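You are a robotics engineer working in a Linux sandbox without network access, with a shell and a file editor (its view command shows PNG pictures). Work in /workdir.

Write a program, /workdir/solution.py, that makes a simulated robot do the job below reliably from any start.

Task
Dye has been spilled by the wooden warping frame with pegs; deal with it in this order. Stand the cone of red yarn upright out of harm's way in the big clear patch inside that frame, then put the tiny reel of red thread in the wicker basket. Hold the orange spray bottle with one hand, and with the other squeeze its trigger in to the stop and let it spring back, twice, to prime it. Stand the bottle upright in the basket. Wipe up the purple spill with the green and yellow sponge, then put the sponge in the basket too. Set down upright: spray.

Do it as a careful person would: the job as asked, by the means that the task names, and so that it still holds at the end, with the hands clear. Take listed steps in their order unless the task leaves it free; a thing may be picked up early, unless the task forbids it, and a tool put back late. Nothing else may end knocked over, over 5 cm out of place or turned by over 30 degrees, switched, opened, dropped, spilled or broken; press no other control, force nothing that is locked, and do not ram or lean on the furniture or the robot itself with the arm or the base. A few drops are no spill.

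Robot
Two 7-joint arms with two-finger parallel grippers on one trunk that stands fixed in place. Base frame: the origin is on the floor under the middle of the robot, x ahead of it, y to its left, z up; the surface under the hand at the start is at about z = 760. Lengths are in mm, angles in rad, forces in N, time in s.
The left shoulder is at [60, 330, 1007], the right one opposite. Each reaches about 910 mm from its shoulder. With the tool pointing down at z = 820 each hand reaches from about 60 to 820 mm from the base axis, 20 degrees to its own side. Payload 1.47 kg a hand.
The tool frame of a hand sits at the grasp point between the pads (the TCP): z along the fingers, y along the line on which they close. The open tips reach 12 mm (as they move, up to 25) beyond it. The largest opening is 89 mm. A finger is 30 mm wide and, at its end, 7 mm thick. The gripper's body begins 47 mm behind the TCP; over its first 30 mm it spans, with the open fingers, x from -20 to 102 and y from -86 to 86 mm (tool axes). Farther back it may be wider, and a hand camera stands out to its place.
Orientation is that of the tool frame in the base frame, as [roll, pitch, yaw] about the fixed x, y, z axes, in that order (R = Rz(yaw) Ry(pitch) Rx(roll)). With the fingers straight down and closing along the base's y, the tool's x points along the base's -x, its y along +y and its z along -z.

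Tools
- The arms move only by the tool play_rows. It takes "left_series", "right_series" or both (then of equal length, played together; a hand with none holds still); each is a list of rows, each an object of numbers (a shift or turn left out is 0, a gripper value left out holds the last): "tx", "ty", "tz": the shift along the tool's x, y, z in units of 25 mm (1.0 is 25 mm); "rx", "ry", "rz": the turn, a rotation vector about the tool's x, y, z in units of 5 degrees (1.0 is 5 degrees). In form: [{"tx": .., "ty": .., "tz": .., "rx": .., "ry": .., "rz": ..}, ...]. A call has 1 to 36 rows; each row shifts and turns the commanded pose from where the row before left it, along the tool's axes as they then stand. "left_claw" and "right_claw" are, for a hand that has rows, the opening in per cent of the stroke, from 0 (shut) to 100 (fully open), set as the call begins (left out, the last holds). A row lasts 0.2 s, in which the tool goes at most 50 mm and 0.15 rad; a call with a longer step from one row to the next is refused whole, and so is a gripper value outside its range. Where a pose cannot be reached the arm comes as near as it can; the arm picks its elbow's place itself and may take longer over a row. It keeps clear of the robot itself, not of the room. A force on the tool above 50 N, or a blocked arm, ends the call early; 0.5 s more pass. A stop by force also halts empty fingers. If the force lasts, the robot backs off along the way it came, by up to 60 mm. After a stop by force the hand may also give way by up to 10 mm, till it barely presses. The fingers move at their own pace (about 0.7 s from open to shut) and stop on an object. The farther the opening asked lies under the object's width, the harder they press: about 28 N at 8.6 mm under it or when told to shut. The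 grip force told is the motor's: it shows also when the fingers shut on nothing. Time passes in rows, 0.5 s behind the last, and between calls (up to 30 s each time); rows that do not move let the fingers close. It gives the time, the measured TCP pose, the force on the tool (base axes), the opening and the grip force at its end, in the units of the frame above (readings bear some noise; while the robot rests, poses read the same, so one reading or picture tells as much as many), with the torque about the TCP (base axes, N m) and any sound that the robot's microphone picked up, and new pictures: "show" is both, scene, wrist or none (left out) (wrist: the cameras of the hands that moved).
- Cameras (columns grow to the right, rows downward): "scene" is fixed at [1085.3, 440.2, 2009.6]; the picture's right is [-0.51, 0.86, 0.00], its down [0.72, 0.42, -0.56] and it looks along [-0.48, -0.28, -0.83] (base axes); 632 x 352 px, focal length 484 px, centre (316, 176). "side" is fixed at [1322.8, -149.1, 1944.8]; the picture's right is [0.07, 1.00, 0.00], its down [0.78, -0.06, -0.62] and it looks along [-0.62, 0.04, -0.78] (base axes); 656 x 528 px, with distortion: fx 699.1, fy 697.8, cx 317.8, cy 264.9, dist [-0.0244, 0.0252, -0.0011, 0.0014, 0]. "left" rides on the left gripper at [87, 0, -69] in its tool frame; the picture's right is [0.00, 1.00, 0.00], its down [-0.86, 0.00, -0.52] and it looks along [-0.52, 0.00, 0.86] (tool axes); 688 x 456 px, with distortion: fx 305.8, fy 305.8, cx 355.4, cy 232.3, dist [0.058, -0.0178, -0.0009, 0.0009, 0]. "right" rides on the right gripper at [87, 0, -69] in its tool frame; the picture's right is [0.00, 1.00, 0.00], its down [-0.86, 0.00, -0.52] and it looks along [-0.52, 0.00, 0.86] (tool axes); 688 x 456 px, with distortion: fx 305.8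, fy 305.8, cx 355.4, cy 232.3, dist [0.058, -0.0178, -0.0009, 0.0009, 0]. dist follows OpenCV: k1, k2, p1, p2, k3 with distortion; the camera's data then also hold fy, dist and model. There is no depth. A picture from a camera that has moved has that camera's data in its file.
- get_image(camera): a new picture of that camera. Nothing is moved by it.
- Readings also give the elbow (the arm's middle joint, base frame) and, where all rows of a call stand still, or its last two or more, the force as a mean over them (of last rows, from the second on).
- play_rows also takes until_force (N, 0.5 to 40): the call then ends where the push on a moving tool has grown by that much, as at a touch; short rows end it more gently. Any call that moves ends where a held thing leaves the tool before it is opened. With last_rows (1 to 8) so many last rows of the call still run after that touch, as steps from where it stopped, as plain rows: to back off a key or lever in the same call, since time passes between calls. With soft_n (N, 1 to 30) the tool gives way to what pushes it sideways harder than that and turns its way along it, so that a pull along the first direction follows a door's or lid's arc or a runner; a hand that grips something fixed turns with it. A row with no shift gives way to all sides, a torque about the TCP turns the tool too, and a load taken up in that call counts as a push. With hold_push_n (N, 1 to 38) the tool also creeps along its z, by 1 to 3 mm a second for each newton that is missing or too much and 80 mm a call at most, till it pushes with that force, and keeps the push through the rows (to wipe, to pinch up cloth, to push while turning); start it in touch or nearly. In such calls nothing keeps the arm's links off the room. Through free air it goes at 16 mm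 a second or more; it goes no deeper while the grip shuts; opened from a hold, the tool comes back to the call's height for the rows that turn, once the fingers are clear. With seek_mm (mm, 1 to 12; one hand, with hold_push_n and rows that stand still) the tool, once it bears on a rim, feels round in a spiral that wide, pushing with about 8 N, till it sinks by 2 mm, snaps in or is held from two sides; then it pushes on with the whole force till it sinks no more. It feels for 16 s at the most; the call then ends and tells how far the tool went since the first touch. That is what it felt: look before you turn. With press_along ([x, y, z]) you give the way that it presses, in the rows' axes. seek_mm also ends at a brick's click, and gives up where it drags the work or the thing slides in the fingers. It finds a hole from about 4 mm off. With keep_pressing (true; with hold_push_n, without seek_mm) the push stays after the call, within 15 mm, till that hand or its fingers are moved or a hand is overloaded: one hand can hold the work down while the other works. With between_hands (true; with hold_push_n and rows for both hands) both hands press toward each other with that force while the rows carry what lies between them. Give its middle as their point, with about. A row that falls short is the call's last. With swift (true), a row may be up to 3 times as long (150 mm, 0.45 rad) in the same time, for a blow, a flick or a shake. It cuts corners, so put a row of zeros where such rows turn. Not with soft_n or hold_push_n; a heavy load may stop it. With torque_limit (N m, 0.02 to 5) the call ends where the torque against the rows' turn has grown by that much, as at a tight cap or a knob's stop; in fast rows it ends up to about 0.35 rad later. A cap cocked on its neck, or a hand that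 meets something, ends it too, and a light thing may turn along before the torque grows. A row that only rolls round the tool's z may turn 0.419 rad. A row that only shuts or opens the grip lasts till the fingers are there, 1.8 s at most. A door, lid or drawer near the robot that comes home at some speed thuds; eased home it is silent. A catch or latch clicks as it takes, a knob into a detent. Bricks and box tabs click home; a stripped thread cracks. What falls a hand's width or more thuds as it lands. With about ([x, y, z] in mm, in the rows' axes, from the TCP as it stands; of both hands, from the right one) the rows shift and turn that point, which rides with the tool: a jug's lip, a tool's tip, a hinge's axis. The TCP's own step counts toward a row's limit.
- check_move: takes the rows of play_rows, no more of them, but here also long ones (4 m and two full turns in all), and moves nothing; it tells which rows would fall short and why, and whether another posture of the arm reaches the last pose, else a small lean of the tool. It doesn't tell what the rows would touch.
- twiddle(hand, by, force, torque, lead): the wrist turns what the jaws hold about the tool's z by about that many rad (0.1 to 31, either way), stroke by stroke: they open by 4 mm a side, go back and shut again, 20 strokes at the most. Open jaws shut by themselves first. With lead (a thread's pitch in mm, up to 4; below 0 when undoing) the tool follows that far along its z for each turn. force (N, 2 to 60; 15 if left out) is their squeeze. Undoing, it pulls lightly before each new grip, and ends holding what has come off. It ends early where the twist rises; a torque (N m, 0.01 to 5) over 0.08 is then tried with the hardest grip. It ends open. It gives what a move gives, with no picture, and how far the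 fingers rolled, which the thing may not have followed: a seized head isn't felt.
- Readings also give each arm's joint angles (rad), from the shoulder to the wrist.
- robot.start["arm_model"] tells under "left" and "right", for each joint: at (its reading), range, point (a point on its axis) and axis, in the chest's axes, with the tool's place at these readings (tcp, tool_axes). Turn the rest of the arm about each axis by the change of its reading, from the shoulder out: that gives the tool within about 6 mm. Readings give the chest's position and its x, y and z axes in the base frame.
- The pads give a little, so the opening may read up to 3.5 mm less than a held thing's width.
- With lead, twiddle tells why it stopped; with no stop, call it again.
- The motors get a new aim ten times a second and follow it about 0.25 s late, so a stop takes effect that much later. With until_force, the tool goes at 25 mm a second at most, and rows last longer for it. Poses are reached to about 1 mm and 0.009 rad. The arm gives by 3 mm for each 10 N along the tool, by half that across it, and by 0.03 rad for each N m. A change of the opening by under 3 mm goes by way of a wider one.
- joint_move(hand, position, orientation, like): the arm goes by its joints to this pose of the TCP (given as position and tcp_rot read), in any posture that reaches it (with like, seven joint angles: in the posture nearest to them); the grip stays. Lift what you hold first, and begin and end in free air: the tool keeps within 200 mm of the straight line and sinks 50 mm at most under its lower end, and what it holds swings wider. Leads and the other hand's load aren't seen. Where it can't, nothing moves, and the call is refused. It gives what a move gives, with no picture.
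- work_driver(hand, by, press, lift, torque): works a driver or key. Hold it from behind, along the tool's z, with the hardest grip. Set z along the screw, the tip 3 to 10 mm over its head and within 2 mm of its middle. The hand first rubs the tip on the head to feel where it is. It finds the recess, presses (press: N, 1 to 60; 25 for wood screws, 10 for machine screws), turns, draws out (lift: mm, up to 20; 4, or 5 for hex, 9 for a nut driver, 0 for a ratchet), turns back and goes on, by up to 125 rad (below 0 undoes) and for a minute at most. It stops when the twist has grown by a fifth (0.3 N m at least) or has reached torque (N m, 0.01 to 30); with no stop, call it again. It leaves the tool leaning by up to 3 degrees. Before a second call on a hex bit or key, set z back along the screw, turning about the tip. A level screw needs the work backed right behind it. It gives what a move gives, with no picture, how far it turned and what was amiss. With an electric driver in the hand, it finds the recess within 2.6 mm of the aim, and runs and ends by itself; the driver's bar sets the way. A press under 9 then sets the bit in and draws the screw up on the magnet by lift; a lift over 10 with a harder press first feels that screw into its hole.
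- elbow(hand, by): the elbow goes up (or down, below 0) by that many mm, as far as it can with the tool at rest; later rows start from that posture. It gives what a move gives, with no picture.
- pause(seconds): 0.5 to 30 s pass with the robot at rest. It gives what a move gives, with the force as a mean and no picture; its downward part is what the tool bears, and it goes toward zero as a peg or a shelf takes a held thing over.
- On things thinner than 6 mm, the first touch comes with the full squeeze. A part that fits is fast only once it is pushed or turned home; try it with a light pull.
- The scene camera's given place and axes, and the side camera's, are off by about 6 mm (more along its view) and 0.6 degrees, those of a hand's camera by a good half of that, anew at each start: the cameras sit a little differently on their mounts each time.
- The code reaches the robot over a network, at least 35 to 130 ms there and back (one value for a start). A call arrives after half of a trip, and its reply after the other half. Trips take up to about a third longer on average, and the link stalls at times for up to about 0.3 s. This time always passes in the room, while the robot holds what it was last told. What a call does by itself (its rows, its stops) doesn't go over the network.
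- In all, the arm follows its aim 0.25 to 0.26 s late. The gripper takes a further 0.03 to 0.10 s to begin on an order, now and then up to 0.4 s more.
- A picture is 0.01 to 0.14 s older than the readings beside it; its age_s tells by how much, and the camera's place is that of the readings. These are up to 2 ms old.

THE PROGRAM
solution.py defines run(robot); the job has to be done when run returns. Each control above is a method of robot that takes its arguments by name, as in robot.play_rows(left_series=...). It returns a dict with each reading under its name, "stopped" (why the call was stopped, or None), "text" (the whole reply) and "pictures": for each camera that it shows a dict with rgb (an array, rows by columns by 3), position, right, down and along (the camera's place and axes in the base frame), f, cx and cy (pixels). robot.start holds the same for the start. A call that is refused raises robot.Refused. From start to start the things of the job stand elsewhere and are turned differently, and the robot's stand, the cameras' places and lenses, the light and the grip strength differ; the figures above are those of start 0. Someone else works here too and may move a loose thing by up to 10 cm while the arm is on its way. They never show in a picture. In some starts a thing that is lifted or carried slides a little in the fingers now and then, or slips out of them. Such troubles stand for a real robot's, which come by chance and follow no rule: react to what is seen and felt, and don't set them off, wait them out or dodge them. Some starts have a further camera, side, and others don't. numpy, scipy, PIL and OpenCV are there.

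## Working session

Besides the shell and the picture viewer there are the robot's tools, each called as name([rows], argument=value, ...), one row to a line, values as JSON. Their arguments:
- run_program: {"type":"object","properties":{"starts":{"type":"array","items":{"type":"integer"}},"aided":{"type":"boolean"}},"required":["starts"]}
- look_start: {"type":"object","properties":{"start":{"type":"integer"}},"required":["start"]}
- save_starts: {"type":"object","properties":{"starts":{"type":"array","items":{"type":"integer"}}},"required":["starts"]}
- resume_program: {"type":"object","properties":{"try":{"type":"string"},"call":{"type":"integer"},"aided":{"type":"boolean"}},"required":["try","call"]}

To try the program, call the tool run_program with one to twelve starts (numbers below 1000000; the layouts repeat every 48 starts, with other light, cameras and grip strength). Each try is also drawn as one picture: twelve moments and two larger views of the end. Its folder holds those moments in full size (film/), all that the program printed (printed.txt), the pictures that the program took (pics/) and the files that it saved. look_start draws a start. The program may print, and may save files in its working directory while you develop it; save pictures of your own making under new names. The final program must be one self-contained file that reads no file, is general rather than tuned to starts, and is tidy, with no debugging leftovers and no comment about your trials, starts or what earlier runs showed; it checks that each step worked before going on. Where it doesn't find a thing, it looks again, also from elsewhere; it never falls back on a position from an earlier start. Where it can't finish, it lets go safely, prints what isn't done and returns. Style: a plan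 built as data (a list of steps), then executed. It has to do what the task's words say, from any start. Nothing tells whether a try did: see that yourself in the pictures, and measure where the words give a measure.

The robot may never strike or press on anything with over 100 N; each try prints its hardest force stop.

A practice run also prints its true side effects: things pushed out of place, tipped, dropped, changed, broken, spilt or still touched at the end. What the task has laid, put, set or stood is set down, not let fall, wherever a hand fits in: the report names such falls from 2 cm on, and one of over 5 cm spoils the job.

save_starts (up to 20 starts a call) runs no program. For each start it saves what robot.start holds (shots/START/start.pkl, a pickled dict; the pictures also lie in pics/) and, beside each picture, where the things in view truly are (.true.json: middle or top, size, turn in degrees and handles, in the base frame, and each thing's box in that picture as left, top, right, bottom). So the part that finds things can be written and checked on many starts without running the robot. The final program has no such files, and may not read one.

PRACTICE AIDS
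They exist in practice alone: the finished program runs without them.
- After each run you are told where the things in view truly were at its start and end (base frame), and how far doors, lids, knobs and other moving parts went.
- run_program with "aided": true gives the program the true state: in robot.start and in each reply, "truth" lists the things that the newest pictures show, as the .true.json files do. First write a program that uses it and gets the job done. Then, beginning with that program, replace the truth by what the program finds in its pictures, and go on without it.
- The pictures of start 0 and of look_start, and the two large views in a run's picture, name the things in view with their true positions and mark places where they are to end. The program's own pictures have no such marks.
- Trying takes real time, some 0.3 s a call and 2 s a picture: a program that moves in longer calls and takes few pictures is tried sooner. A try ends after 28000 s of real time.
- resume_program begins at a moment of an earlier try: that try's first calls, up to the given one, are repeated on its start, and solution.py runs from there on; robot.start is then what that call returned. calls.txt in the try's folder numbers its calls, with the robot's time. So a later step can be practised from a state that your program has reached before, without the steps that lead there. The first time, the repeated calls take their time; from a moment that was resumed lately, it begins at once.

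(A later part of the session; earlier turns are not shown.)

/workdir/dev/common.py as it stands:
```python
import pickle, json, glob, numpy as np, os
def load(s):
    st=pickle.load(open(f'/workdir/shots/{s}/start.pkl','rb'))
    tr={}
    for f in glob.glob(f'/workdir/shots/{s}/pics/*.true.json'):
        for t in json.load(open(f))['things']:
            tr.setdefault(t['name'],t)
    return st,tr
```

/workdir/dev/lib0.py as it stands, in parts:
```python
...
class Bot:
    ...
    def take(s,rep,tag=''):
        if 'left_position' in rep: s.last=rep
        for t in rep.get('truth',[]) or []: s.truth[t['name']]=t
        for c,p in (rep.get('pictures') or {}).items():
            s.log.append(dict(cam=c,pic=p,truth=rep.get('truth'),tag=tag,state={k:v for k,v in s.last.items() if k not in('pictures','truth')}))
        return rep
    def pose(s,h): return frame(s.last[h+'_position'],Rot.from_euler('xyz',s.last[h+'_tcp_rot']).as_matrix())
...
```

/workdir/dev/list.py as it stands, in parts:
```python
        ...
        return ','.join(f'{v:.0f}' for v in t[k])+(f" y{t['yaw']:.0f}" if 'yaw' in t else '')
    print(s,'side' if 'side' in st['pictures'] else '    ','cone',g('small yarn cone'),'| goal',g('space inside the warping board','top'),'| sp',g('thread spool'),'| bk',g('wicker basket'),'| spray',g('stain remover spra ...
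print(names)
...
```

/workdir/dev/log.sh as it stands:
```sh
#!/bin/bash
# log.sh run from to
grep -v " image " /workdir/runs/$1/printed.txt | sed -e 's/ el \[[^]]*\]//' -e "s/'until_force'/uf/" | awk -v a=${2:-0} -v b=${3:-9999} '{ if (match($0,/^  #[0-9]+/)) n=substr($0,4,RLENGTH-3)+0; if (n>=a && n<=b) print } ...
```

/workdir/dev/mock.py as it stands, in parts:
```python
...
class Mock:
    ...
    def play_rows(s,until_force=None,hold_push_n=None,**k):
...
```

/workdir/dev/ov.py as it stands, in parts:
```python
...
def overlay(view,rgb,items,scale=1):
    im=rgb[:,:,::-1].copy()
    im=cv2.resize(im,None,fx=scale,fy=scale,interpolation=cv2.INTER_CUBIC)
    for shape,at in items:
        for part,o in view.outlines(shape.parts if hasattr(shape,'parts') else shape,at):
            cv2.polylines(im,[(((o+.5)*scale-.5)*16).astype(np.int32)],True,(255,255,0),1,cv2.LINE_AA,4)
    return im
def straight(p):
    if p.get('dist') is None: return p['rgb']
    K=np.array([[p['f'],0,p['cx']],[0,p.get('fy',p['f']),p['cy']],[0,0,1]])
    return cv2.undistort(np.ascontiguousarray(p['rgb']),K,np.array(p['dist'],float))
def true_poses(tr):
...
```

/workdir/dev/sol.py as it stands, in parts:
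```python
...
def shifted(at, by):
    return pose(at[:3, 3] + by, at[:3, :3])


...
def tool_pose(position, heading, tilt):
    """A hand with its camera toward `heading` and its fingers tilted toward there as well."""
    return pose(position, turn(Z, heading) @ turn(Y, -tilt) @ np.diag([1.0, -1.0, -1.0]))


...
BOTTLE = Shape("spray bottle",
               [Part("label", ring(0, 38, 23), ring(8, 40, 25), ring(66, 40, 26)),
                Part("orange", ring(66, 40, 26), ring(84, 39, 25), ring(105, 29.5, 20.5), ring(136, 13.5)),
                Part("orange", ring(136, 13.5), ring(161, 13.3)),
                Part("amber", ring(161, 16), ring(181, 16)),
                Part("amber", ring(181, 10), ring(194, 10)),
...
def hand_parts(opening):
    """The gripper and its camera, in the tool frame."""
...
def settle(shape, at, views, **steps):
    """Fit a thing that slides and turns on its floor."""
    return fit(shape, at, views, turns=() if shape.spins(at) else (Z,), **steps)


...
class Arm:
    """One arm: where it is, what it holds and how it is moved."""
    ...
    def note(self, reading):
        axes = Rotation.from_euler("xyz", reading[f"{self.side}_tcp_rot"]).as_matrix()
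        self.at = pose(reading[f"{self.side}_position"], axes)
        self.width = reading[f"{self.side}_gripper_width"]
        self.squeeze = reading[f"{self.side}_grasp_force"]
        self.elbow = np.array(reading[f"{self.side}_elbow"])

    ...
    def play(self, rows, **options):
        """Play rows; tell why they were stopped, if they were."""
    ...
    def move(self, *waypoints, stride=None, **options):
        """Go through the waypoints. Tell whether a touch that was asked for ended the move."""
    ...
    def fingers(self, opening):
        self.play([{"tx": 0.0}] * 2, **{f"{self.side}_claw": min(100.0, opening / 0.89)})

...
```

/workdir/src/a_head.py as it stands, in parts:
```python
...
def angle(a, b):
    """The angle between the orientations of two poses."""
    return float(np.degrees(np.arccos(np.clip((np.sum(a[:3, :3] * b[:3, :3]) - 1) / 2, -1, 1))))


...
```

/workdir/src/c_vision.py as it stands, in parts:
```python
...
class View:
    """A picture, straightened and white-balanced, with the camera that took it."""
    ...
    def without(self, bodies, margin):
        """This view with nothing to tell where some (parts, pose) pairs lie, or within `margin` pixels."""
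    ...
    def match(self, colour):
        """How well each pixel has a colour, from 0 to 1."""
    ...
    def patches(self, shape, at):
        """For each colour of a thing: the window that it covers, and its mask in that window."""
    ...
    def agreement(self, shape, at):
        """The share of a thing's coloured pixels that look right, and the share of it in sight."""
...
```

```bash
cd /workdir/dev; ./log.sh 013_start2 1 300 150 | grep -v "<take\b.*<take_for\|feel <take" | awk '/look \(/{print substr($0,1,150);next}{sub(/ F \[[^]]*\]/,"");print}' | grep -v "look (" | cut -c1-120 | sed -n '1,140p' | awk '{printf "%s\n",$0}' | grep -E "==|done|claw|:" | grep -v uf: | head -70
```

```text
   done cpu 8s dye 4984 patch [819, 59, 760]
== stand the cone of red yarn in the frame's clear patch
  #25 t=51 l 2r {'left_claw': 100.0} at [807, 63, 923] tilt 40 w 89.0 g 0 [fingers <let_go <lower]  
   done cpu 1s dye 4984 patch [819, 59, 760]
== put the reel of red thread in the basket
  #56 t=99 r 2r {'right_claw': 44.9} at [445, 255, 815] tilt 30 w 40.4 g 0 [fingers <let_go <lower]  
   done cpu 4s dye 4984 patch [819, 59, 760]
== prime the spray bottle
  #80 t=134 r 2r {'right_claw': 61.8} at [546, -5, 975] tilt 20 w 54.8 g 0 [fingers <let_go <lower]  
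prime the spray bottle: the spray bottle could not be taken
  #131 t=202 l 2r {'left_claw': 78.4} at [543, -6, 1030] tilt 20 w 69.8 g 0 [fingers <recover <carry_out]  
  #133 t=204 r 2r {'right_claw': 61.8} at [349, -510, 1100] tilt 0 w 54.8 g 0 [fingers <recover <carry_out]  
  #178 t=264 r 2r {'right_claw': 100.0} at [349, -510, 1100] tilt 0 w 88.8 g 0 [fingers <prime <carry_out]  
  #184 t=275 r 2r {'right_claw': 0.0} at [431, -52, 981] tilt 90 w 53.3 g 28 [fingers <prime <carry_out]  heard: click
  #185 t=277 r 2r {'right_claw': 87.6} at [430, -51, 981] tilt 90 w 78.0 g 0 [fingers <prime <carry_out]  
  #189 t=281 r 2r {'right_claw': 0.0} at [431, -52, 978] tilt 90 w 52.0 g 28 [fingers <prime <carry_out]  heard: click
  #190 t=282 r 2r {'right_claw': 87.6} at [429, -51, 979] tilt 90 w 78.3 g 0 [fingers <prime <carry_out]  
  #192 t=285 r 2r {'right_claw': 100.0} at [429, -51, 979] tilt 90 w 88.5 g 0 [fingers <prime <carry_out]  
   done cpu 24s dye 4984 patch [819, 59, 760]
== stand the spray bottle in the basket
  #203 t=306 l 2r {'left_claw': 61.8} at [386, 274, 989] tilt 20 w 55.0 g 0 [fingers <let_go <lower]  
   done cpu 1s dye 4984 patch [819, 59, 760]
== wipe up the spill
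  #228 t=354 r 13r {'hold_push_n': 6.0} at [573, -155, 796] tilt 1 w 39.8 g 10 [move <wipe <carry_out]  
  #229 t=356 r 3r {'hold_push_n': 6.0} at [556, -169, 796] tilt 0 w 39.8 g 9 [move <wipe <carry_out]  
  #230 t=359 r 13r {'hold_push_n': 6.0} at [494, -65, 795] tilt 0 w 39.8 g 10 [move <wipe <carry_out]  
  #231 t=362 r 12r {'hold_push_n': 6.0} at [551, -162, 795] tilt 1 w 39.8 g 10 [move <wipe <carry_out]  
  #232 t=363 r 3r {'hold_push_n': 6.0} at [573, -159, 794] tilt 0 w 39.8 g 10 [move <wipe <carry_out]  
  #233 t=366 r 13r {'hold_push_n': 6.0} at [517, -55, 795] tilt 0 w 39.8 g 9 [move <wipe <carry_out]  
   done cpu 5s dye 0 patch [819, 59, 760]
== put the sponge in the basket
  #244 t=382 r 2r {'right_claw': 74.2} at [450, -9, 801] tilt 3 w 66.1 g 0 [fingers <let_go <lower]  
  #272 t=436 l 2r {'left_claw': 74.2} at [416, 215, 817] tilt 10 w 66.5 g 0 [fingers <let_go <lower]  
   done cpu 6s dye 0 patch [819, 59, 760]
The job is done.
```

```bash
cd /workdir/dev; ./log.sh 013_start2 80 165 140 | grep "look (\|take <take_for\]\|back_off" | grep -v "fingers\|move <take" | cut -c1-130 | head -40
```

```text
  #81 t=135 r 4r  at [546, -5, 1030] tilt 20 w 54.8 g 0 F [-0.5, -0.2, -0.3] [move <back_off <lower]  
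     look ('right',) 0.1s: bottle[540, -4, 872] e[3, 0, 0] a-1; basket[413, 229, 804] e[3, -3, 0] a0; reel[459, 259, 790] e[3, -5,
     look ('left',) 1.2s: basket[413, 229, 804] e[3, -3, 0] a0; sponge[377, -51, 776] e[-4, -7, 0] a-0; reel[454, 269, 790] e[-2, 
  #88 t=147 l 1r  at [548, -7, 1044] tilt 20 w 69.8 g 0 F [0.3, 0.3, -0.4] [move <back_off <take]  
     look ('scene', 'left', 'right') 0.6s: cone[810, 59, 847] e[-4, 0, 0]; bottle[540, -4, 872] e[3, 0, 0] a-1; basket[413, 229, 8
     look ('left',) 1.2s: bottle[536, -7, 872] e[-1, -2, 0] a0; basket[413, 229, 804] e[3, -3, 0] a0; sponge[377, -51, 776] e[-4, 
     look ('left',) 1.1s: basket[410, 244, 804] e[0, 12, 0] a1; sponge[377, -51, 776] e[-4, -7, 0] a-1; reel[454, 269, 790] e[-2, 
  #100 t=163 l 1r  at [542, -7, 1031] tilt 20 w 69.8 g 0 F [1.1, -0.1, -0.4] [move <back_off <take]  
     look ('scene', 'left', 'right') 0.6s: cone[810, 59, 847] e[-4, 0, 0]; bottle[536, -7, 872] e[-1, -2, 0] a0; basket[410, 244, 
     look ('left',) 1.1s: basket[410, 244, 804] e[0, 12, 0] a1; sponge[377, -51, 776] e[-4, -7, 0] a-2; reel[454, 269, 790] e[-2, 
  #109 t=175 l 1r  at [543, -6, 1046] tilt 20 w 69.8 g 0 F [0.2, 0.5, -0.3] [move <back_off <take]  
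     look ('scene', 'left', 'right') 0.5s: cone[810, 59, 847] e[-4, 0, 0]; bottle[536, -7, 872] e[-1, -2, 0] a0; basket[410, 244, 
     look ('left',) 0.7s: basket[410, 244, 804] e[0, 12, 0] a1; sponge[377, -51, 776] e[-4, -7, 0] a1; reel[454, 269, 790] e[-2, 5
  #118 t=186 l 1r  at [543, -6, 1045] tilt 20 w 69.8 g 0 F [0.1, 0.1, 0.6] [move <back_off <take]  
     look ('scene', 'left', 'right') 0.5s: cone[810, 59, 847] e[-4, 0, 0]; bottle[536, -7, 872] e[-1, -2, 0] a0; basket[410, 244, 
     look ('left',) 0.6s: bottle[535, -7, 872] e[-2, -2, 0] a-0; basket[410, 244, 804] e[0, 12, 0] a1; sponge[377, -51, 776] e[-4,
     look ('left',) 1.0s: basket[411, 243, 804] e[1, 11, 0] a2; sponge[376, -51, 776] e[-5, -7, 0] a0; reel[454, 269, 790] e[-2, 5
  #130 t=201 l 1r  at [543, -6, 1030] tilt 20 w 69.8 g 0 F [-0.3, -0.3, -0.6] [move <back_off <take]  
  #132 t=203 l 1r  at [543, -6, 1030] tilt 20 w 69.8 g 0 F [-0.1, 0.5, 0.0] [move <back_off <recover]  
  #134 t=204 r 1r  at [349, -510, 1100] tilt 0 w 54.8 g 0 F [0.1, -0.4, 0.2] [move <back_off <recover]  
     look ('scene', 'left', 'right') 0.5s: cone[810, 59, 847] e[-4, 0, 0]; bottle[535, -7, 872] e[-2, -2, 0] a-0; basket[411, 243,
     look ('left',) 0.9s: basket[411, 243, 804] e[1, 11, 0] a2; sponge[376, -51, 776] e[-5, -7, 0] a1; reel[454, 269, 790] e[-2, 5
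  #143 t=216 l 1r  at [540, -6, 1041] tilt 20 w 69.8 g 0 F [0.2, 0.8, -0.5] [move <back_off <take]  
     look ('scene', 'left', 'right') 0.6s: cone[810, 59, 847] e[-4, 0, 0]; bottle[535, -7, 872] e[-2, -2, 0] a-0; basket[411, 243,
     look ('left',) 1.1s: basket[411, 243, 804] e[1, 11, 0] a2; sponge[377, -51, 776] e[-4, -7, 0] a-0; reel[454, 269, 790] e[-2, 
  #152 t=228 l 1r  at [544, -7, 1045] tilt 20 w 69.8 g 0 F [-0.1, 0.3, 0.4] [move <back_off <take]  
     look ('scene', 'left', 'right') 0.5s: cone[810, 59, 847] e[-4, 0, 0]; bottle[535, -7, 872] e[-2, -2, 0] a-0; basket[411, 243,
     look ('left',) 0.9s: basket[411, 243, 804] e[1, 11, 0] a2; sponge[377, -51, 776] e[-4, -7, 0] a-0; reel[454, 269, 790] e[-2, 
  #161 t=240 l 1r  at [542, -6, 1040] tilt 20 w 69.8 g 0 F [0.0, -0.1, 0.7] [move <back_off <take]  
     look ('scene', 'left', 'right') 0.5s: cone[810, 59, 847] e[-4, 0, 0]; bottle[535, -7, 872] e[-2, -2, 0] a-0; basket[411, 243,
```

```bash
cd /workdir; sed -n '84,100p' runs/013_start2/calls.txt | tr '\n' ';'; cat > solution.py <<'E'
import numpy as np, pickle
def run(robot):
    out=[]
    for i in range(3):
        r=robot.get_image(camera='left'); out.append({k:v for k,v in r.items()})
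        robot.play_rows(left_series=[{'tz':0.3}]*2)
    pickle.dump(out,open('out.pkl','wb'))
E
```

```text
84 139.5 s check_move;85 140.7 s play_rows;86 144.8 s play_rows;87 144.8 s get_image;88 146.8 s play_rows;89 150.8 s play_rows;90 150.8 s get_image;91 150.9 s get_image;92 151.0 s get_image;93 151.9 s check_move;94 152.8 s play_rows;95 156.9 s play_rows;96 157.0 s get_image;97 158.9 s play_rows;98 160.6 s play_rows;99 160.7 s get_image;100 162.6 s play_rows;
```

resume_program(try="013_start2", call=86, aided=true)

```text
start 2: the program ran to its end; ended at 148 s after 6 calls; force stops 0; side effects: sponge was laid on the spill, not wiped over it; picture: runs/015_start2/film.png
truly, at the start (base frame, mm): small yarn cone middle [481.0, 14.0, 847.0], turned 162.0 degrees; space inside the warping board top [800.0, 70.0, 760.0], turned -90.0 degrees; thread spool middle [561.0, -248.0, 781.0], turned -158.0 degrees; wicker basket middle [410.0, 232.0, 805.0], turned -100.0 degrees; stain remover spray middle [494.0, -426.0, 872.0], turned -10.0 degrees; stain remover spray trigger middle [463.0, -420.0, 940.0], turned to -0.0 degrees (shut 0.0, open 20.0); basket top [410.0, 232.0, 768.0], turned -100.0 degrees; sponge middle [381.0, -44.0, 776.0]
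truly, at the end (base frame, mm): small yarn cone middle [814.0, 59.0, 847.0], turned 177.0 degrees; space inside the warping board top [800.0, 70.0, 760.0], turned -90.0 degrees; thread spool middle [456.0, 264.0, 789.0], turned -136.0 degrees; wicker basket middle [410.0, 232.0, 805.0], turned -100.0 degrees; stain remover spray middle [537.0, -5.0, 872.0], turned 0.0 degrees; stain remover spray trigger middle [507.0, -5.0, 940.0], turned to -0.0 degrees (shut 0.0, open 20.0); basket top [410.0, 232.0, 768.0], turned -100.0 degrees; sponge middle [381.0, -44.0, 776.0]; taut yarn hank middle [676.0, -50.0, 813.0], turned -90.0 degrees; yarn snippet middle [788.0, 55.0, 761.0]; yarn end middle [806.0, 57.0, 770.0]; yarn end middle [812.0, 82.0, 769.0]; yarn end middle [874.0, 37.0, 769.0]; yarn cone middle [886.0, -171.0, 847.0], turned -90.0 degrees; warping board middle [900.0, -51.0, 833.0], turned -90.0 degrees; yarn cone middle [957.0, -57.0, 847.0], turned -90.0 degrees
truly, parts that move: stain remover spray trigger turns from 0 (shut) to 20 (open) degrees: -0 at the start, -0 to -0 on the way, -0 at the end
```

```bash
cd /workdir/dev; cat > q3.py <<'E'
from ov import *
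out=pickle.load(open('/workdir/runs/015_start2/out.pkl','rb'))
ims=[]
for r in out:
    p=r['pictures']['left']; tr={t['name']:t for t in r['truth']}
    T=true_poses(tr)[BOTTLE]
    tool=pose(r['left_position'],Rotation.from_euler('xyz',r['left_tcp_rot']).as_matrix())
    v=View(p,True).without([(hand_parts(70),tool)],9)
    at,s=settle(BOTTLE,T,[v],step=4)
    print((at-T)[:3,3].round(1),angle(at,T),s,v.agreement(BOTTLE,at),[(c,int(m.sum()),round(float(v.match(c)[w][m]@v.open[w][m]/max(1,v.open[w][m].sum())),2)) for c,w,m in v.patches(BOTTLE,at)])
    im=overlay(v,straight(p),[(BOTTLE,at)])
    m=np.dstack([v.match('orange'),v.match('amber'),v.open*.5])
    ims.append(np.hstack([im[60:400,200:520],(m*255).astype(np.uint8)[60:400,200:520]]))
cv2.imwrite('r.png',np.hstack(ims[::2]))
E
python3 q3.py
```

```text
Traceback (most recent call last):
  File "/workdir/dev/q3.py", line 7, in <module>
    tool=pose(r['left_position'],Rotation.from_euler('xyz',r['left_tcp_rot']).as_matrix())
              ~^^^^^^^^^^^^^^^^^
KeyError: 'left_position'
```

View /workdir/dev/r.png

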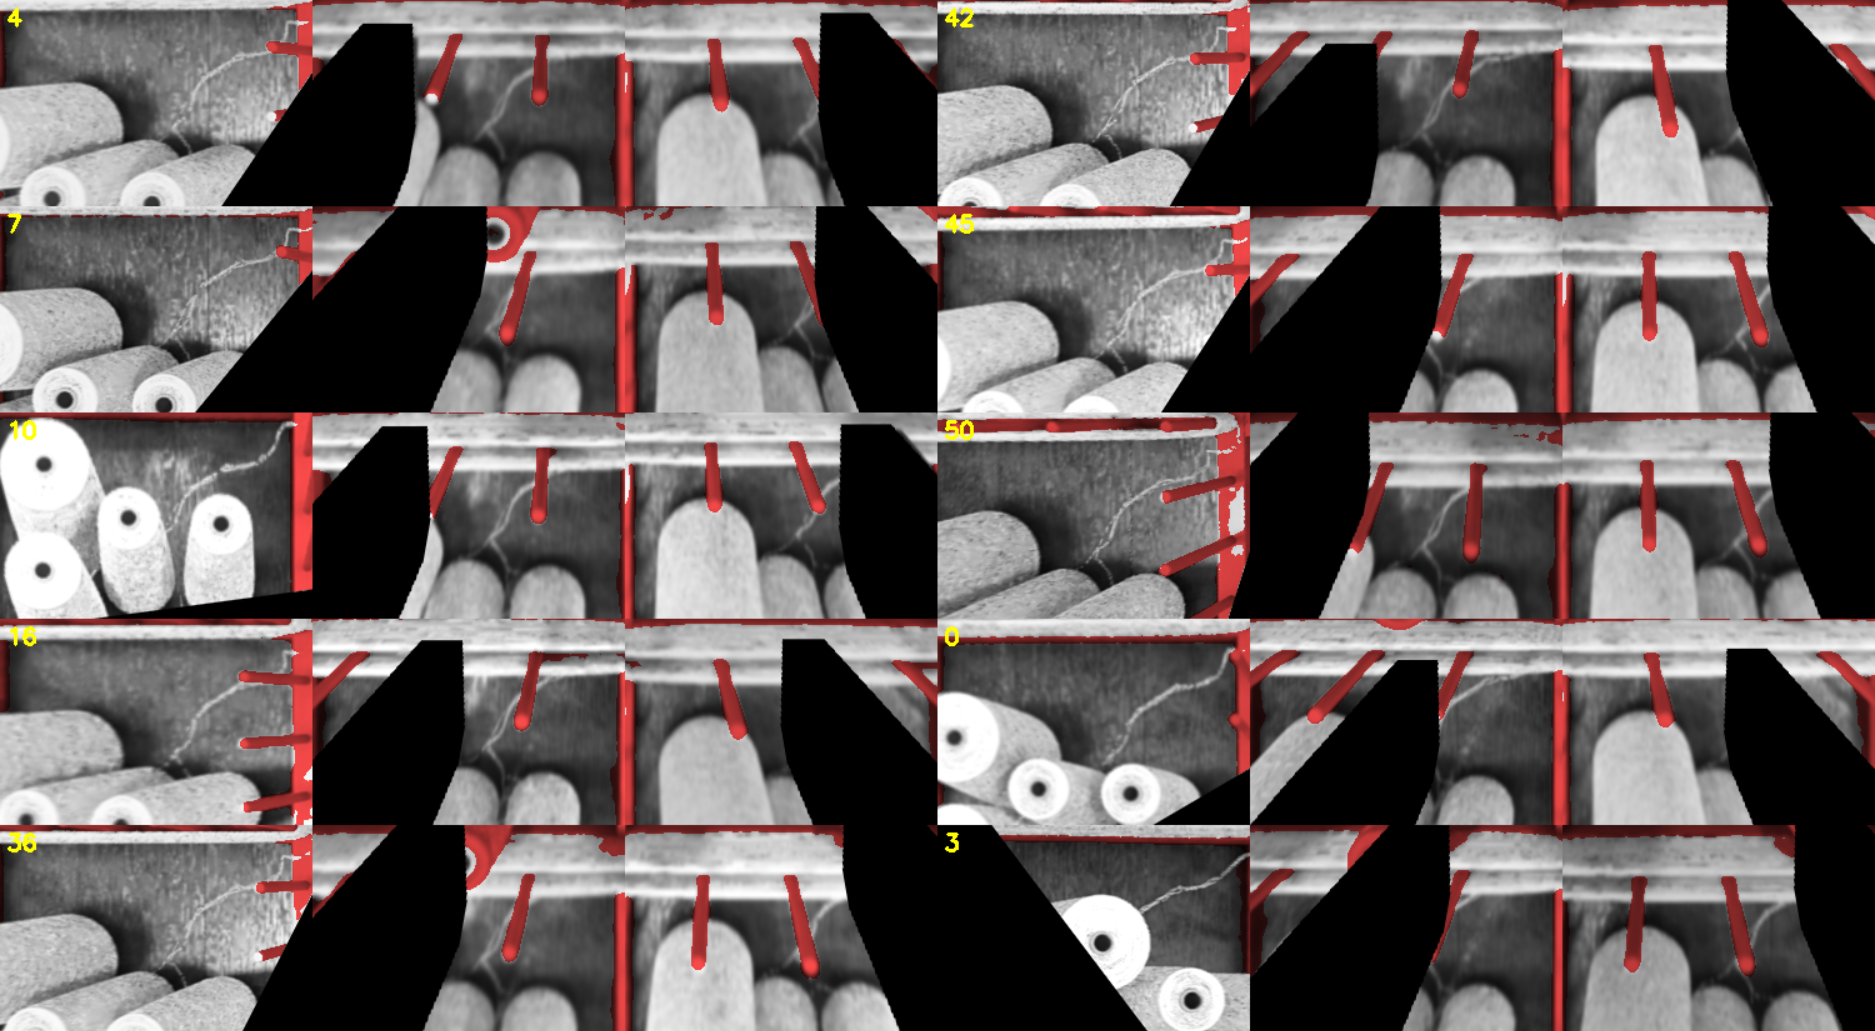

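```bash
cd /workdir/dev; sed -i "s/    tool=pose.*/    a=np.array([p['right'],p['down'],p['along']]).T@np.array([[0,1,0],[-.857,0,-.515],[-.515,0,.857]]); tool=pose(np.array(p['position'])-a@CAMERA,a)/" q3.py; rm r.png; python3 q3.py
```

```text
[-2.  -2.5  0. ] 0.23459427443233397 4009.183952331543 (0.55804203268476, 1.0) [('amber', 565, 0.65), ('label', 86, 0.97), ('orange', 490, 0.45), ('white', 7197, 0.99)]
[-1.5 -2.1  0. ] 0.46918854886471884 4794.5853271484375 (0.5676277254256734, 1.0) [('amber', 588, 0.51), ('label', 113, 1.0), ('orange', 716, 0.62), ('white', 8438, 1.0)]
[-1.  -2.5  0. ] 0.23459427443233397 5793.157440185547 (0.5619139399908487, 1.0) [('amber', 681, 0.23), ('label', 151, 1.0), ('orange', 988, 0.79), ('white', 10198, 0.99)]
```

View /workdir/dev/r.png

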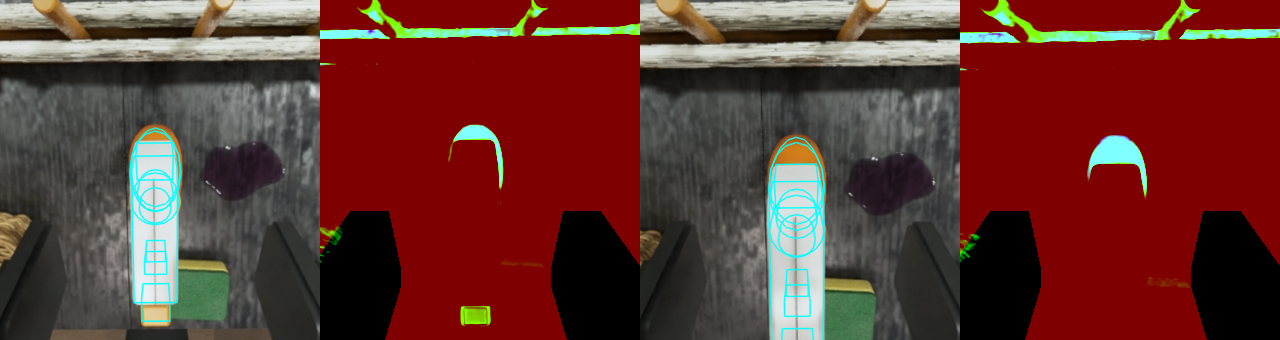

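```bash
cd /workdir; cat > solution.py <<'E'
import numpy as np
def run(robot):
    def go(n, **k):
        o={a:k.pop(a) for a in list(k) if a.endswith('claw')}
        r=robot.play_rows(right_series=[k or {'tx':0.0}]*n, show='both', **o)
        t=[x for x in r.get('truth',[]) if x['name']=='sponge']
        print(np.round(r['right_position']), round(r['right_gripper_width'],1), r['right_grasp_force'], r['right_contact_force'], t and (t[0]['centre'],t[0]['corners'],t[0]['top_z']))
    go(1)
    robot.get_image(camera='side')
    go(14, tz=0.6)
    go(2, right_claw=100)
    robot.get_image(camera='side')
    go(4, tz=0.2)
    go(6, tz=-0.2)
E
```

```text
(no output)
```

resume_program(try="013_start7", call=183, aided=true)

```text
start 7: the program ran to its end; ended at 333 s after 7 calls; force stops 0; side effects: sponge is still touched; picture: runs/016_start7/film.png
truly, at the start (base frame, mm): small yarn cone middle [535.0, 69.0, 847.0], turned -79.0 degrees; space inside the warping board top [800.0, 70.0, 760.0], turned -90.0 degrees; thread spool middle [377.0, 99.0, 781.0], turned -113.0 degrees; wicker basket middle [460.0, 230.0, 805.0], turned -90.0 degrees; stain remover spray middle [507.0, -261.0, 872.0], turned 158.0 degrees; stain remover spray trigger middle [535.0, -273.0, 940.0], turned to -0.0 degrees (shut 0.0, open 20.0); basket top [460.0, 230.0, 768.0], turned -90.0 degrees; sponge middle [368.0, -55.0, 776.0]; taut yarn hank middle [676.0, -50.0, 813.0], turned -90.0 degrees
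truly, at the end (base frame, mm): small yarn cone middle [787.0, 37.0, 847.0], turned -64.0 degrees; space inside the warping board top [800.0, 70.0, 760.0], turned -90.0 degrees; thread spool middle [496.0, 265.0, 789.0], turned -128.0 degrees; wicker basket middle [460.0, 230.0, 805.0], turned -90.0 degrees; stain remover spray middle [428.0, 271.0, 880.0], turned -134.0 degrees; stain remover spray trigger middle [450.0, 293.0, 948.0], turned to -0.0 degrees (shut 0.0, open 20.0); basket top [460.0, 230.0, 768.0], turned -90.0 degrees; sponge middle [459.0, 7.0, 799.0]; taut yarn hank middle [676.0, -50.0, 813.0], turned -90.0 degrees; yarn end middle [805.0, 57.0, 770.0]; yarn end middle [812.0, 82.0, 769.0]; yarn end middle [874.0, 37.0, 769.0]
truly, parts that move: stain remover spray trigger turns from 0 (shut) to 20 (open) degrees: -0 at the start, -0 to -0 on the way, -0 at the end
[ 444.   14. 1029.] 65.4 0.1 [0.3, -0.7, -0.2] ([447.0, 12.0, 991.0], [[501.0, 7.0, 985.0], [470.0, 62.0, 998.0], [392.0, 17.0, 998.0], [424.0, -38.0, 985.0]], 1013.0)
[450.  17. 818.] 65.4 0.0 [0.3, -0.8, 0.3] ([453.0, 16.0, 782.0], [[508.0, 11.0, 774.0], [477.0, 66.0, 789.0], [399.0, 21.0, 789.0], [430.0, -34.0, 773.0]], 802.0)
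[451.  17. 818.] 88.3 0.0 [1.1, 0.0, 0.2] ([459.0, 5.0, 789.0], [[514.0, 0.0, 782.0], [482.0, 55.0, 796.0], [404.0, 10.0, 795.0], [436.0, -44.0, 781.0]], 809.0)
[451.  18. 798.] 89.2 0.4 [0.8, -0.6, 1.1] ([458.0, 9.0, 776.0], [[512.0, 6.0, 789.0], [482.0, 58.0, 763.0], [404.0, 12.0, 763.0], [435.0, -39.0, 789.0]], 792.0)
[450.  18. 828.] 88.5 0.0 [0.2, -0.5, -0.7] ([459.0, 6.0, 798.0], [[514.0, 1.0, 792.0], [482.0, 56.0, 806.0], [404.0, 11.0, 804.0], [436.0, -44.0, 791.0]], 820.0)
```

```bash
cd /workdir/runs/016_start7; ls pics | grep png | tr '\n' ' '; python3 - <<'E'
import cv2,glob,numpy as np
fs=sorted(glob.glob('pics/*_right.png'))
ims=[cv2.resize(cv2.imread(f)[150:456,180:540],None,fx=1.1,fy=1.1) for f in fs[-5:]]
cv2.imwrite('/workdir/dev/r.png',np.hstack([ims[0],ims[2],ims[4]]))
E
```

```text
219_right.png 219_scene.png 220_side.png 221_right.png 221_scene.png 222_right.png 222_scene.png 223_side.png 224_right.png 224_scene.png 225_right.png 225_scene.png 
```

View /workdir/dev/r.png

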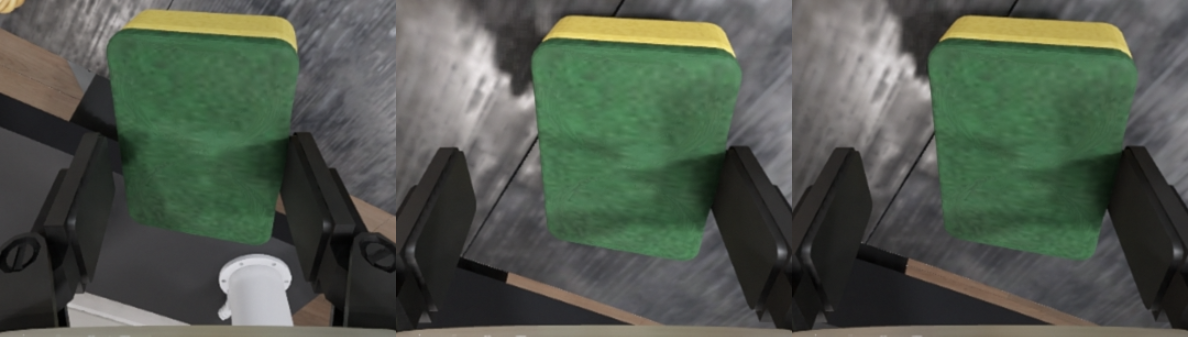

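```bash
cd /workdir; cat > solution.py <<'E'
import numpy as np
def run(robot):
    def go(n, **k):
        o={a:k.pop(a) for a in list(k) if a.endswith('claw')}
        r=robot.play_rows(right_series=[k or {'tx':0.0}]*n, show='wrist', **o)
        t=[x for x in r.get('truth',[]) if x['name']=='sponge']
        print(np.round(r['right_position']), round(r['right_gripper_width'],1), r['right_grasp_force'], r['right_contact_force'], t and (t[0]['centre'],t[0]['corners'],t[0]['top_z']))
    go(1)
    go(2, right_claw=100)
    go(4, tz=-0.2)
    go(4, tz=-0.2)
E
```

```text
(no output)
```

resume_program(try="013_start7", call=182, aided=true)

```text
start 7: the program ran to its end; ended at 325 s after 4 calls; force stops 0; side effects: none; picture: runs/017_start7/film.png
truly, at the start (base frame, mm): small yarn cone middle [535.0, 69.0, 847.0], turned -79.0 degrees; space inside the warping board top [800.0, 70.0, 760.0], turned -90.0 degrees; thread spool middle [377.0, 99.0, 781.0], turned -113.0 degrees; wicker basket middle [460.0, 230.0, 805.0], turned -90.0 degrees; stain remover spray middle [507.0, -261.0, 872.0], turned 158.0 degrees; stain remover spray trigger middle [535.0, -273.0, 940.0], turned to -0.0 degrees (shut 0.0, open 20.0); basket top [460.0, 230.0, 768.0], turned -90.0 degrees; sponge middle [368.0, -55.0, 776.0]; taut yarn hank middle [676.0, -50.0, 813.0], turned -90.0 degrees
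truly, at the end (base frame, mm): small yarn cone middle [787.0, 37.0, 847.0], turned -64.0 degrees; space inside the warping board top [800.0, 70.0, 760.0], turned -90.0 degrees; thread spool middle [496.0, 265.0, 789.0], turned -128.0 degrees; wicker basket middle [460.0, 230.0, 805.0], turned -90.0 degrees; stain remover spray middle [428.0, 271.0, 880.0], turned -134.0 degrees; stain remover spray trigger middle [450.0, 293.0, 948.0], turned to -0.0 degrees (shut 0.0, open 20.0); basket top [460.0, 230.0, 768.0], turned -90.0 degrees; sponge middle [447.0, 14.0, 776.0]; taut yarn hank middle [676.0, -50.0, 813.0], turned -90.0 degrees; yarn end middle [805.0, 57.0, 770.0]; yarn end middle [812.0, 82.0, 769.0]; yarn end middle [874.0, 37.0, 769.0]
truly, parts that move: stain remover spray trigger turns from 0 (shut) to 20 (open) degrees: -0 at the start, -0 to -0 on the way, -0 at the end
[445.  13. 796.] 65.6 0.0 [-0.1, -0.5, 0.7] ([447.0, 14.0, 776.0], [[501.0, 10.0, 777.0], [471.0, 62.0, 763.0], [393.0, 17.0, 763.0], [423.0, -35.0, 763.0]], 792.0)
[445.  13. 796.] 88.4 0.0 [0.2, 1.0, -0.9] ([447.0, 14.0, 776.0], [[501.0, 10.0, 777.0], [471.0, 62.0, 763.0], [393.0, 17.0, 763.0], [423.0, -35.0, 763.0]], 792.0)
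[444.  13. 816.] 88.4 0.1 [0.0, 0.4, 0.2] ([447.0, 14.0, 776.0], [[501.0, 10.0, 777.0], [471.0, 62.0, 763.0], [393.0, 17.0, 763.0], [423.0, -35.0, 763.0]], 792.0)
[444.  12. 836.] 88.4 0.0 [1.2, 0.3, -1.0] ([447.0, 14.0, 776.0], [[501.0, 10.0, 777.0], [471.0, 62.0, 763.0], [393.0, 17.0, 763.0], [423.0, -35.0, 763.0]], 792.0)
```

```bash
cd /workdir; cat dev/sol.py > solution.py; cat >> solution.py <<'E'

def run(robot):
    class R: pass
    room=R(); room.robot=robot
    arm=Arm.__new__(Arm); arm.room=room; arm.robot=robot; arm.side='right'; arm.sign=-1; arm.shoulder=np.array([60,-330,1007.]); arm.hold=None
    room.arms=[arm]; arm.note(robot.start); arm.aim=arm.at
    def truth():
        t=[x for x in robot.get_image(camera='right')['truth'] if x['name']=='sponge'][0]
        k=np.array(t['corners'])[:,:2]; e=max([k[1]-k[0],k[2]-k[1]],key=np.linalg.norm)
        h=np.degrees(np.arctan2(e[1],e[0])); now=np.degrees(np.arctan2(arm.at[1,0],arm.at[0,0]))
        return np.array(t['centre']), now+(h-now+90)%180-90
    rng=np.random.default_rng(1)
    arm.fingers(89); arm.move(shifted(arm.aim,50*Z),stride=5)
    c,h=truth()
    for i in range(36):
        opening,stride=[(66,15),(66,4),(62,15),(72,4),(62,4),(72,15)][i%6]
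        off=rng.choice([-15,0,15]); back=rng.choice([16,25])
        tool=tool_pose((c[0],c[1],776+back),h,0)@pose((off,0,0))
        arm.move(shifted(tool,30*Z),tool,stride=12)
        arm.fingers(36); w=(round(arm.width),round(arm.squeeze))
        arm.move(shifted(tool,20*Z),stride=8)
        arm.move(shifted(tool,-12*Z),stride=2,until_force=3.0); z=arm.at[2,3]; down=arm.aim
        arm.fingers(opening); arm.move(shifted(arm.aim,45*Z),stride=stride)
        c,h=truth(); txt=''
        for remedy in ('regrip','side','shake','regrip','side','shake'):
            if c[2]<781: break
            arm.fingers(89)
            if remedy=='regrip':
                arm.move(shifted(down,-8*Z),stride=6); arm.fingers(45); arm.fingers(89); arm.move(shifted(down,45*Z),stride=4)
            if remedy=='side':
                s=np.sign((c-arm.at[:3,3])@arm.at[:3,1])
                low=shifted(down,Z*(778-down[2,3])); arm.move(low,stride=6); arm.move(low@pose((0,s*10,0)),stride=3); arm.move(shifted(arm.aim,55*Z),stride=4)
            if remedy=='shake':
                arm.move(shifted(down,18*Z),stride=6)
                arm.play([{'rz':4.5},{'rz':-4.5}]*3); arm.move(shifted(down,45*Z),stride=4)
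            txt+=' '+remedy; c,h=truth()
        print(i,opening,stride,off,back,w,round(z),c,txt)
        if c[2]>781: break
        arm.fingers(84)
E
```

```text
(no output)
```

resume_program(try="013_start7", call=182, aided=true)

```text
start 7: the program ran to its end; ended at 904 s after 375 calls; force stops 0; side effects: none; picture: runs/018_start7/film.png
truly, at the start (base frame, mm): small yarn cone middle [535.0, 69.0, 847.0], turned -79.0 degrees; space inside the warping board top [800.0, 70.0, 760.0], turned -90.0 degrees; thread spool middle [377.0, 99.0, 781.0], turned -113.0 degrees; wicker basket middle [460.0, 230.0, 805.0], turned -90.0 degrees; stain remover spray middle [507.0, -261.0, 872.0], turned 158.0 degrees; stain remover spray trigger middle [535.0, -273.0, 940.0], turned to -0.0 degrees (shut 0.0, open 20.0); basket top [460.0, 230.0, 768.0], turned -90.0 degrees; sponge middle [368.0, -55.0, 776.0]; taut yarn hank middle [676.0, -50.0, 813.0], turned -90.0 degrees
truly, at the end (base frame, mm): small yarn cone middle [787.0, 37.0, 847.0], turned -64.0 degrees; space inside the warping board top [800.0, 70.0, 760.0], turned -90.0 degrees; thread spool middle [496.0, 265.0, 789.0], turned -128.0 degrees; wicker basket middle [460.0, 230.0, 805.0], turned -90.0 degrees; stain remover spray middle [428.0, 271.0, 880.0], turned -134.0 degrees; stain remover spray trigger middle [450.0, 293.0, 948.0], turned to -0.0 degrees (shut 0.0, open 20.0); basket top [460.0, 230.0, 768.0], turned -90.0 degrees; sponge middle [433.0, 1.0, 776.0]; taut yarn hank middle [676.0, -50.0, 813.0], turned -90.0 degrees; yarn end middle [805.0, 57.0, 770.0]; yarn end middle [812.0, 82.0, 769.0]; yarn end middle [874.0, 37.0, 769.0]
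truly, parts that move: stain remover spray trigger turns from 0 (shut) to 20 (open) degrees: -0 at the start, -0 to -0 on the way, -0 at the end
0 66 15 0 25 (38, 8) 809 [448.  14. 776.] 
1 66 4 15 25 (38, 8) 809 [450.  14. 776.] 
2 62 15 -15 16 (39, 10) 798 [445.  12. 776.]  regrip
3 72 4 15 25 (38, 8) 811 [445.  13. 776.] 
4 62 4 -15 16 (39, 10) 799 [440.   8. 776.]  regrip
5 72 15 15 16 (39, 11) 800 [441.   8. 776.] 
6 66 15 -15 25 (38, 8) 810 [440.   7. 776.] 
7 66 4 -15 16 (39, 11) 799 [443.  -4. 776.] 
8 62 15 0 25 (39, 8) 808 [443.  -1. 776.]  regrip
9 72 4 -15 16 (39, 11) 798 [443.  -2. 776.] 
10 62 4 15 25 (38, 8) 809 [472. -31. 776.]  regrip
11 72 15 15 25 (38, 8) 809 [473. -30. 776.] 
12 66 15 15 16 (38, 10) 800 [472. -28. 776.]  regrip
13 66 4 0 25 (38, 8) 809 [473. -29. 776.] 
14 62 15 -15 16 (39, 10) 799 [468. -32. 776.]  regrip
15 72 4 -15 16 (39, 11) 798 [467. -32. 776.] 
16 62 4 15 16 (39, 11) 797 [471. -30. 776.]  regrip
17 72 15 0 16 (39, 10) 798 [471. -31. 776.] 
18 66 15 15 16 (39, 11) 799 [472. -30. 776.] 
19 66 4 0 16 (39, 11) 798 [471. -28. 776.]  regrip
20 62 15 -15 25 (38, 8) 809 [462. -33. 776.]  regrip
21 72 4 -15 16 (39, 10) 799 [461. -34. 776.] 
22 62 4 0 16 (39, 11) 800 [459. -34. 776.]  regrip
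23 72 15 -15 25 (38, 8) 811 [458. -34. 776.] 
24 66 15 15 25 (38, 8) 810 [460. -34. 776.] 
25 66 4 -15 25 (38, 8) 811 [460. -35. 776.] 
26 62 15 -15 25 (38, 9) 809 [430. -15. 776.]  regrip
27 72 4 15 16 (38, 11) 801 [431. -17. 776.] 
28 62 4 15 16 (39, 11) 798 [437. -15. 776.]  regrip
29 72 15 -15 25 (38, 7) 809 [436. -17. 776.] 
30 66 15 0 25 (38, 8) 810 [435. -18. 776.] 
31 66 4 -15 16 (38, 11) 799 [435. -19. 776.] 
32 62 15 0 25 (38, 8) 809 [434. -20. 776.]  regrip
33 72 4 0 25 (38, 9) 809 [434. -21. 776.] 
34 62 4 0 25 (38, 8) 809 [430.   1. 776.]  regrip
35 72 15 15 25 (38, 8) 808 [433.   1. 776.]
```

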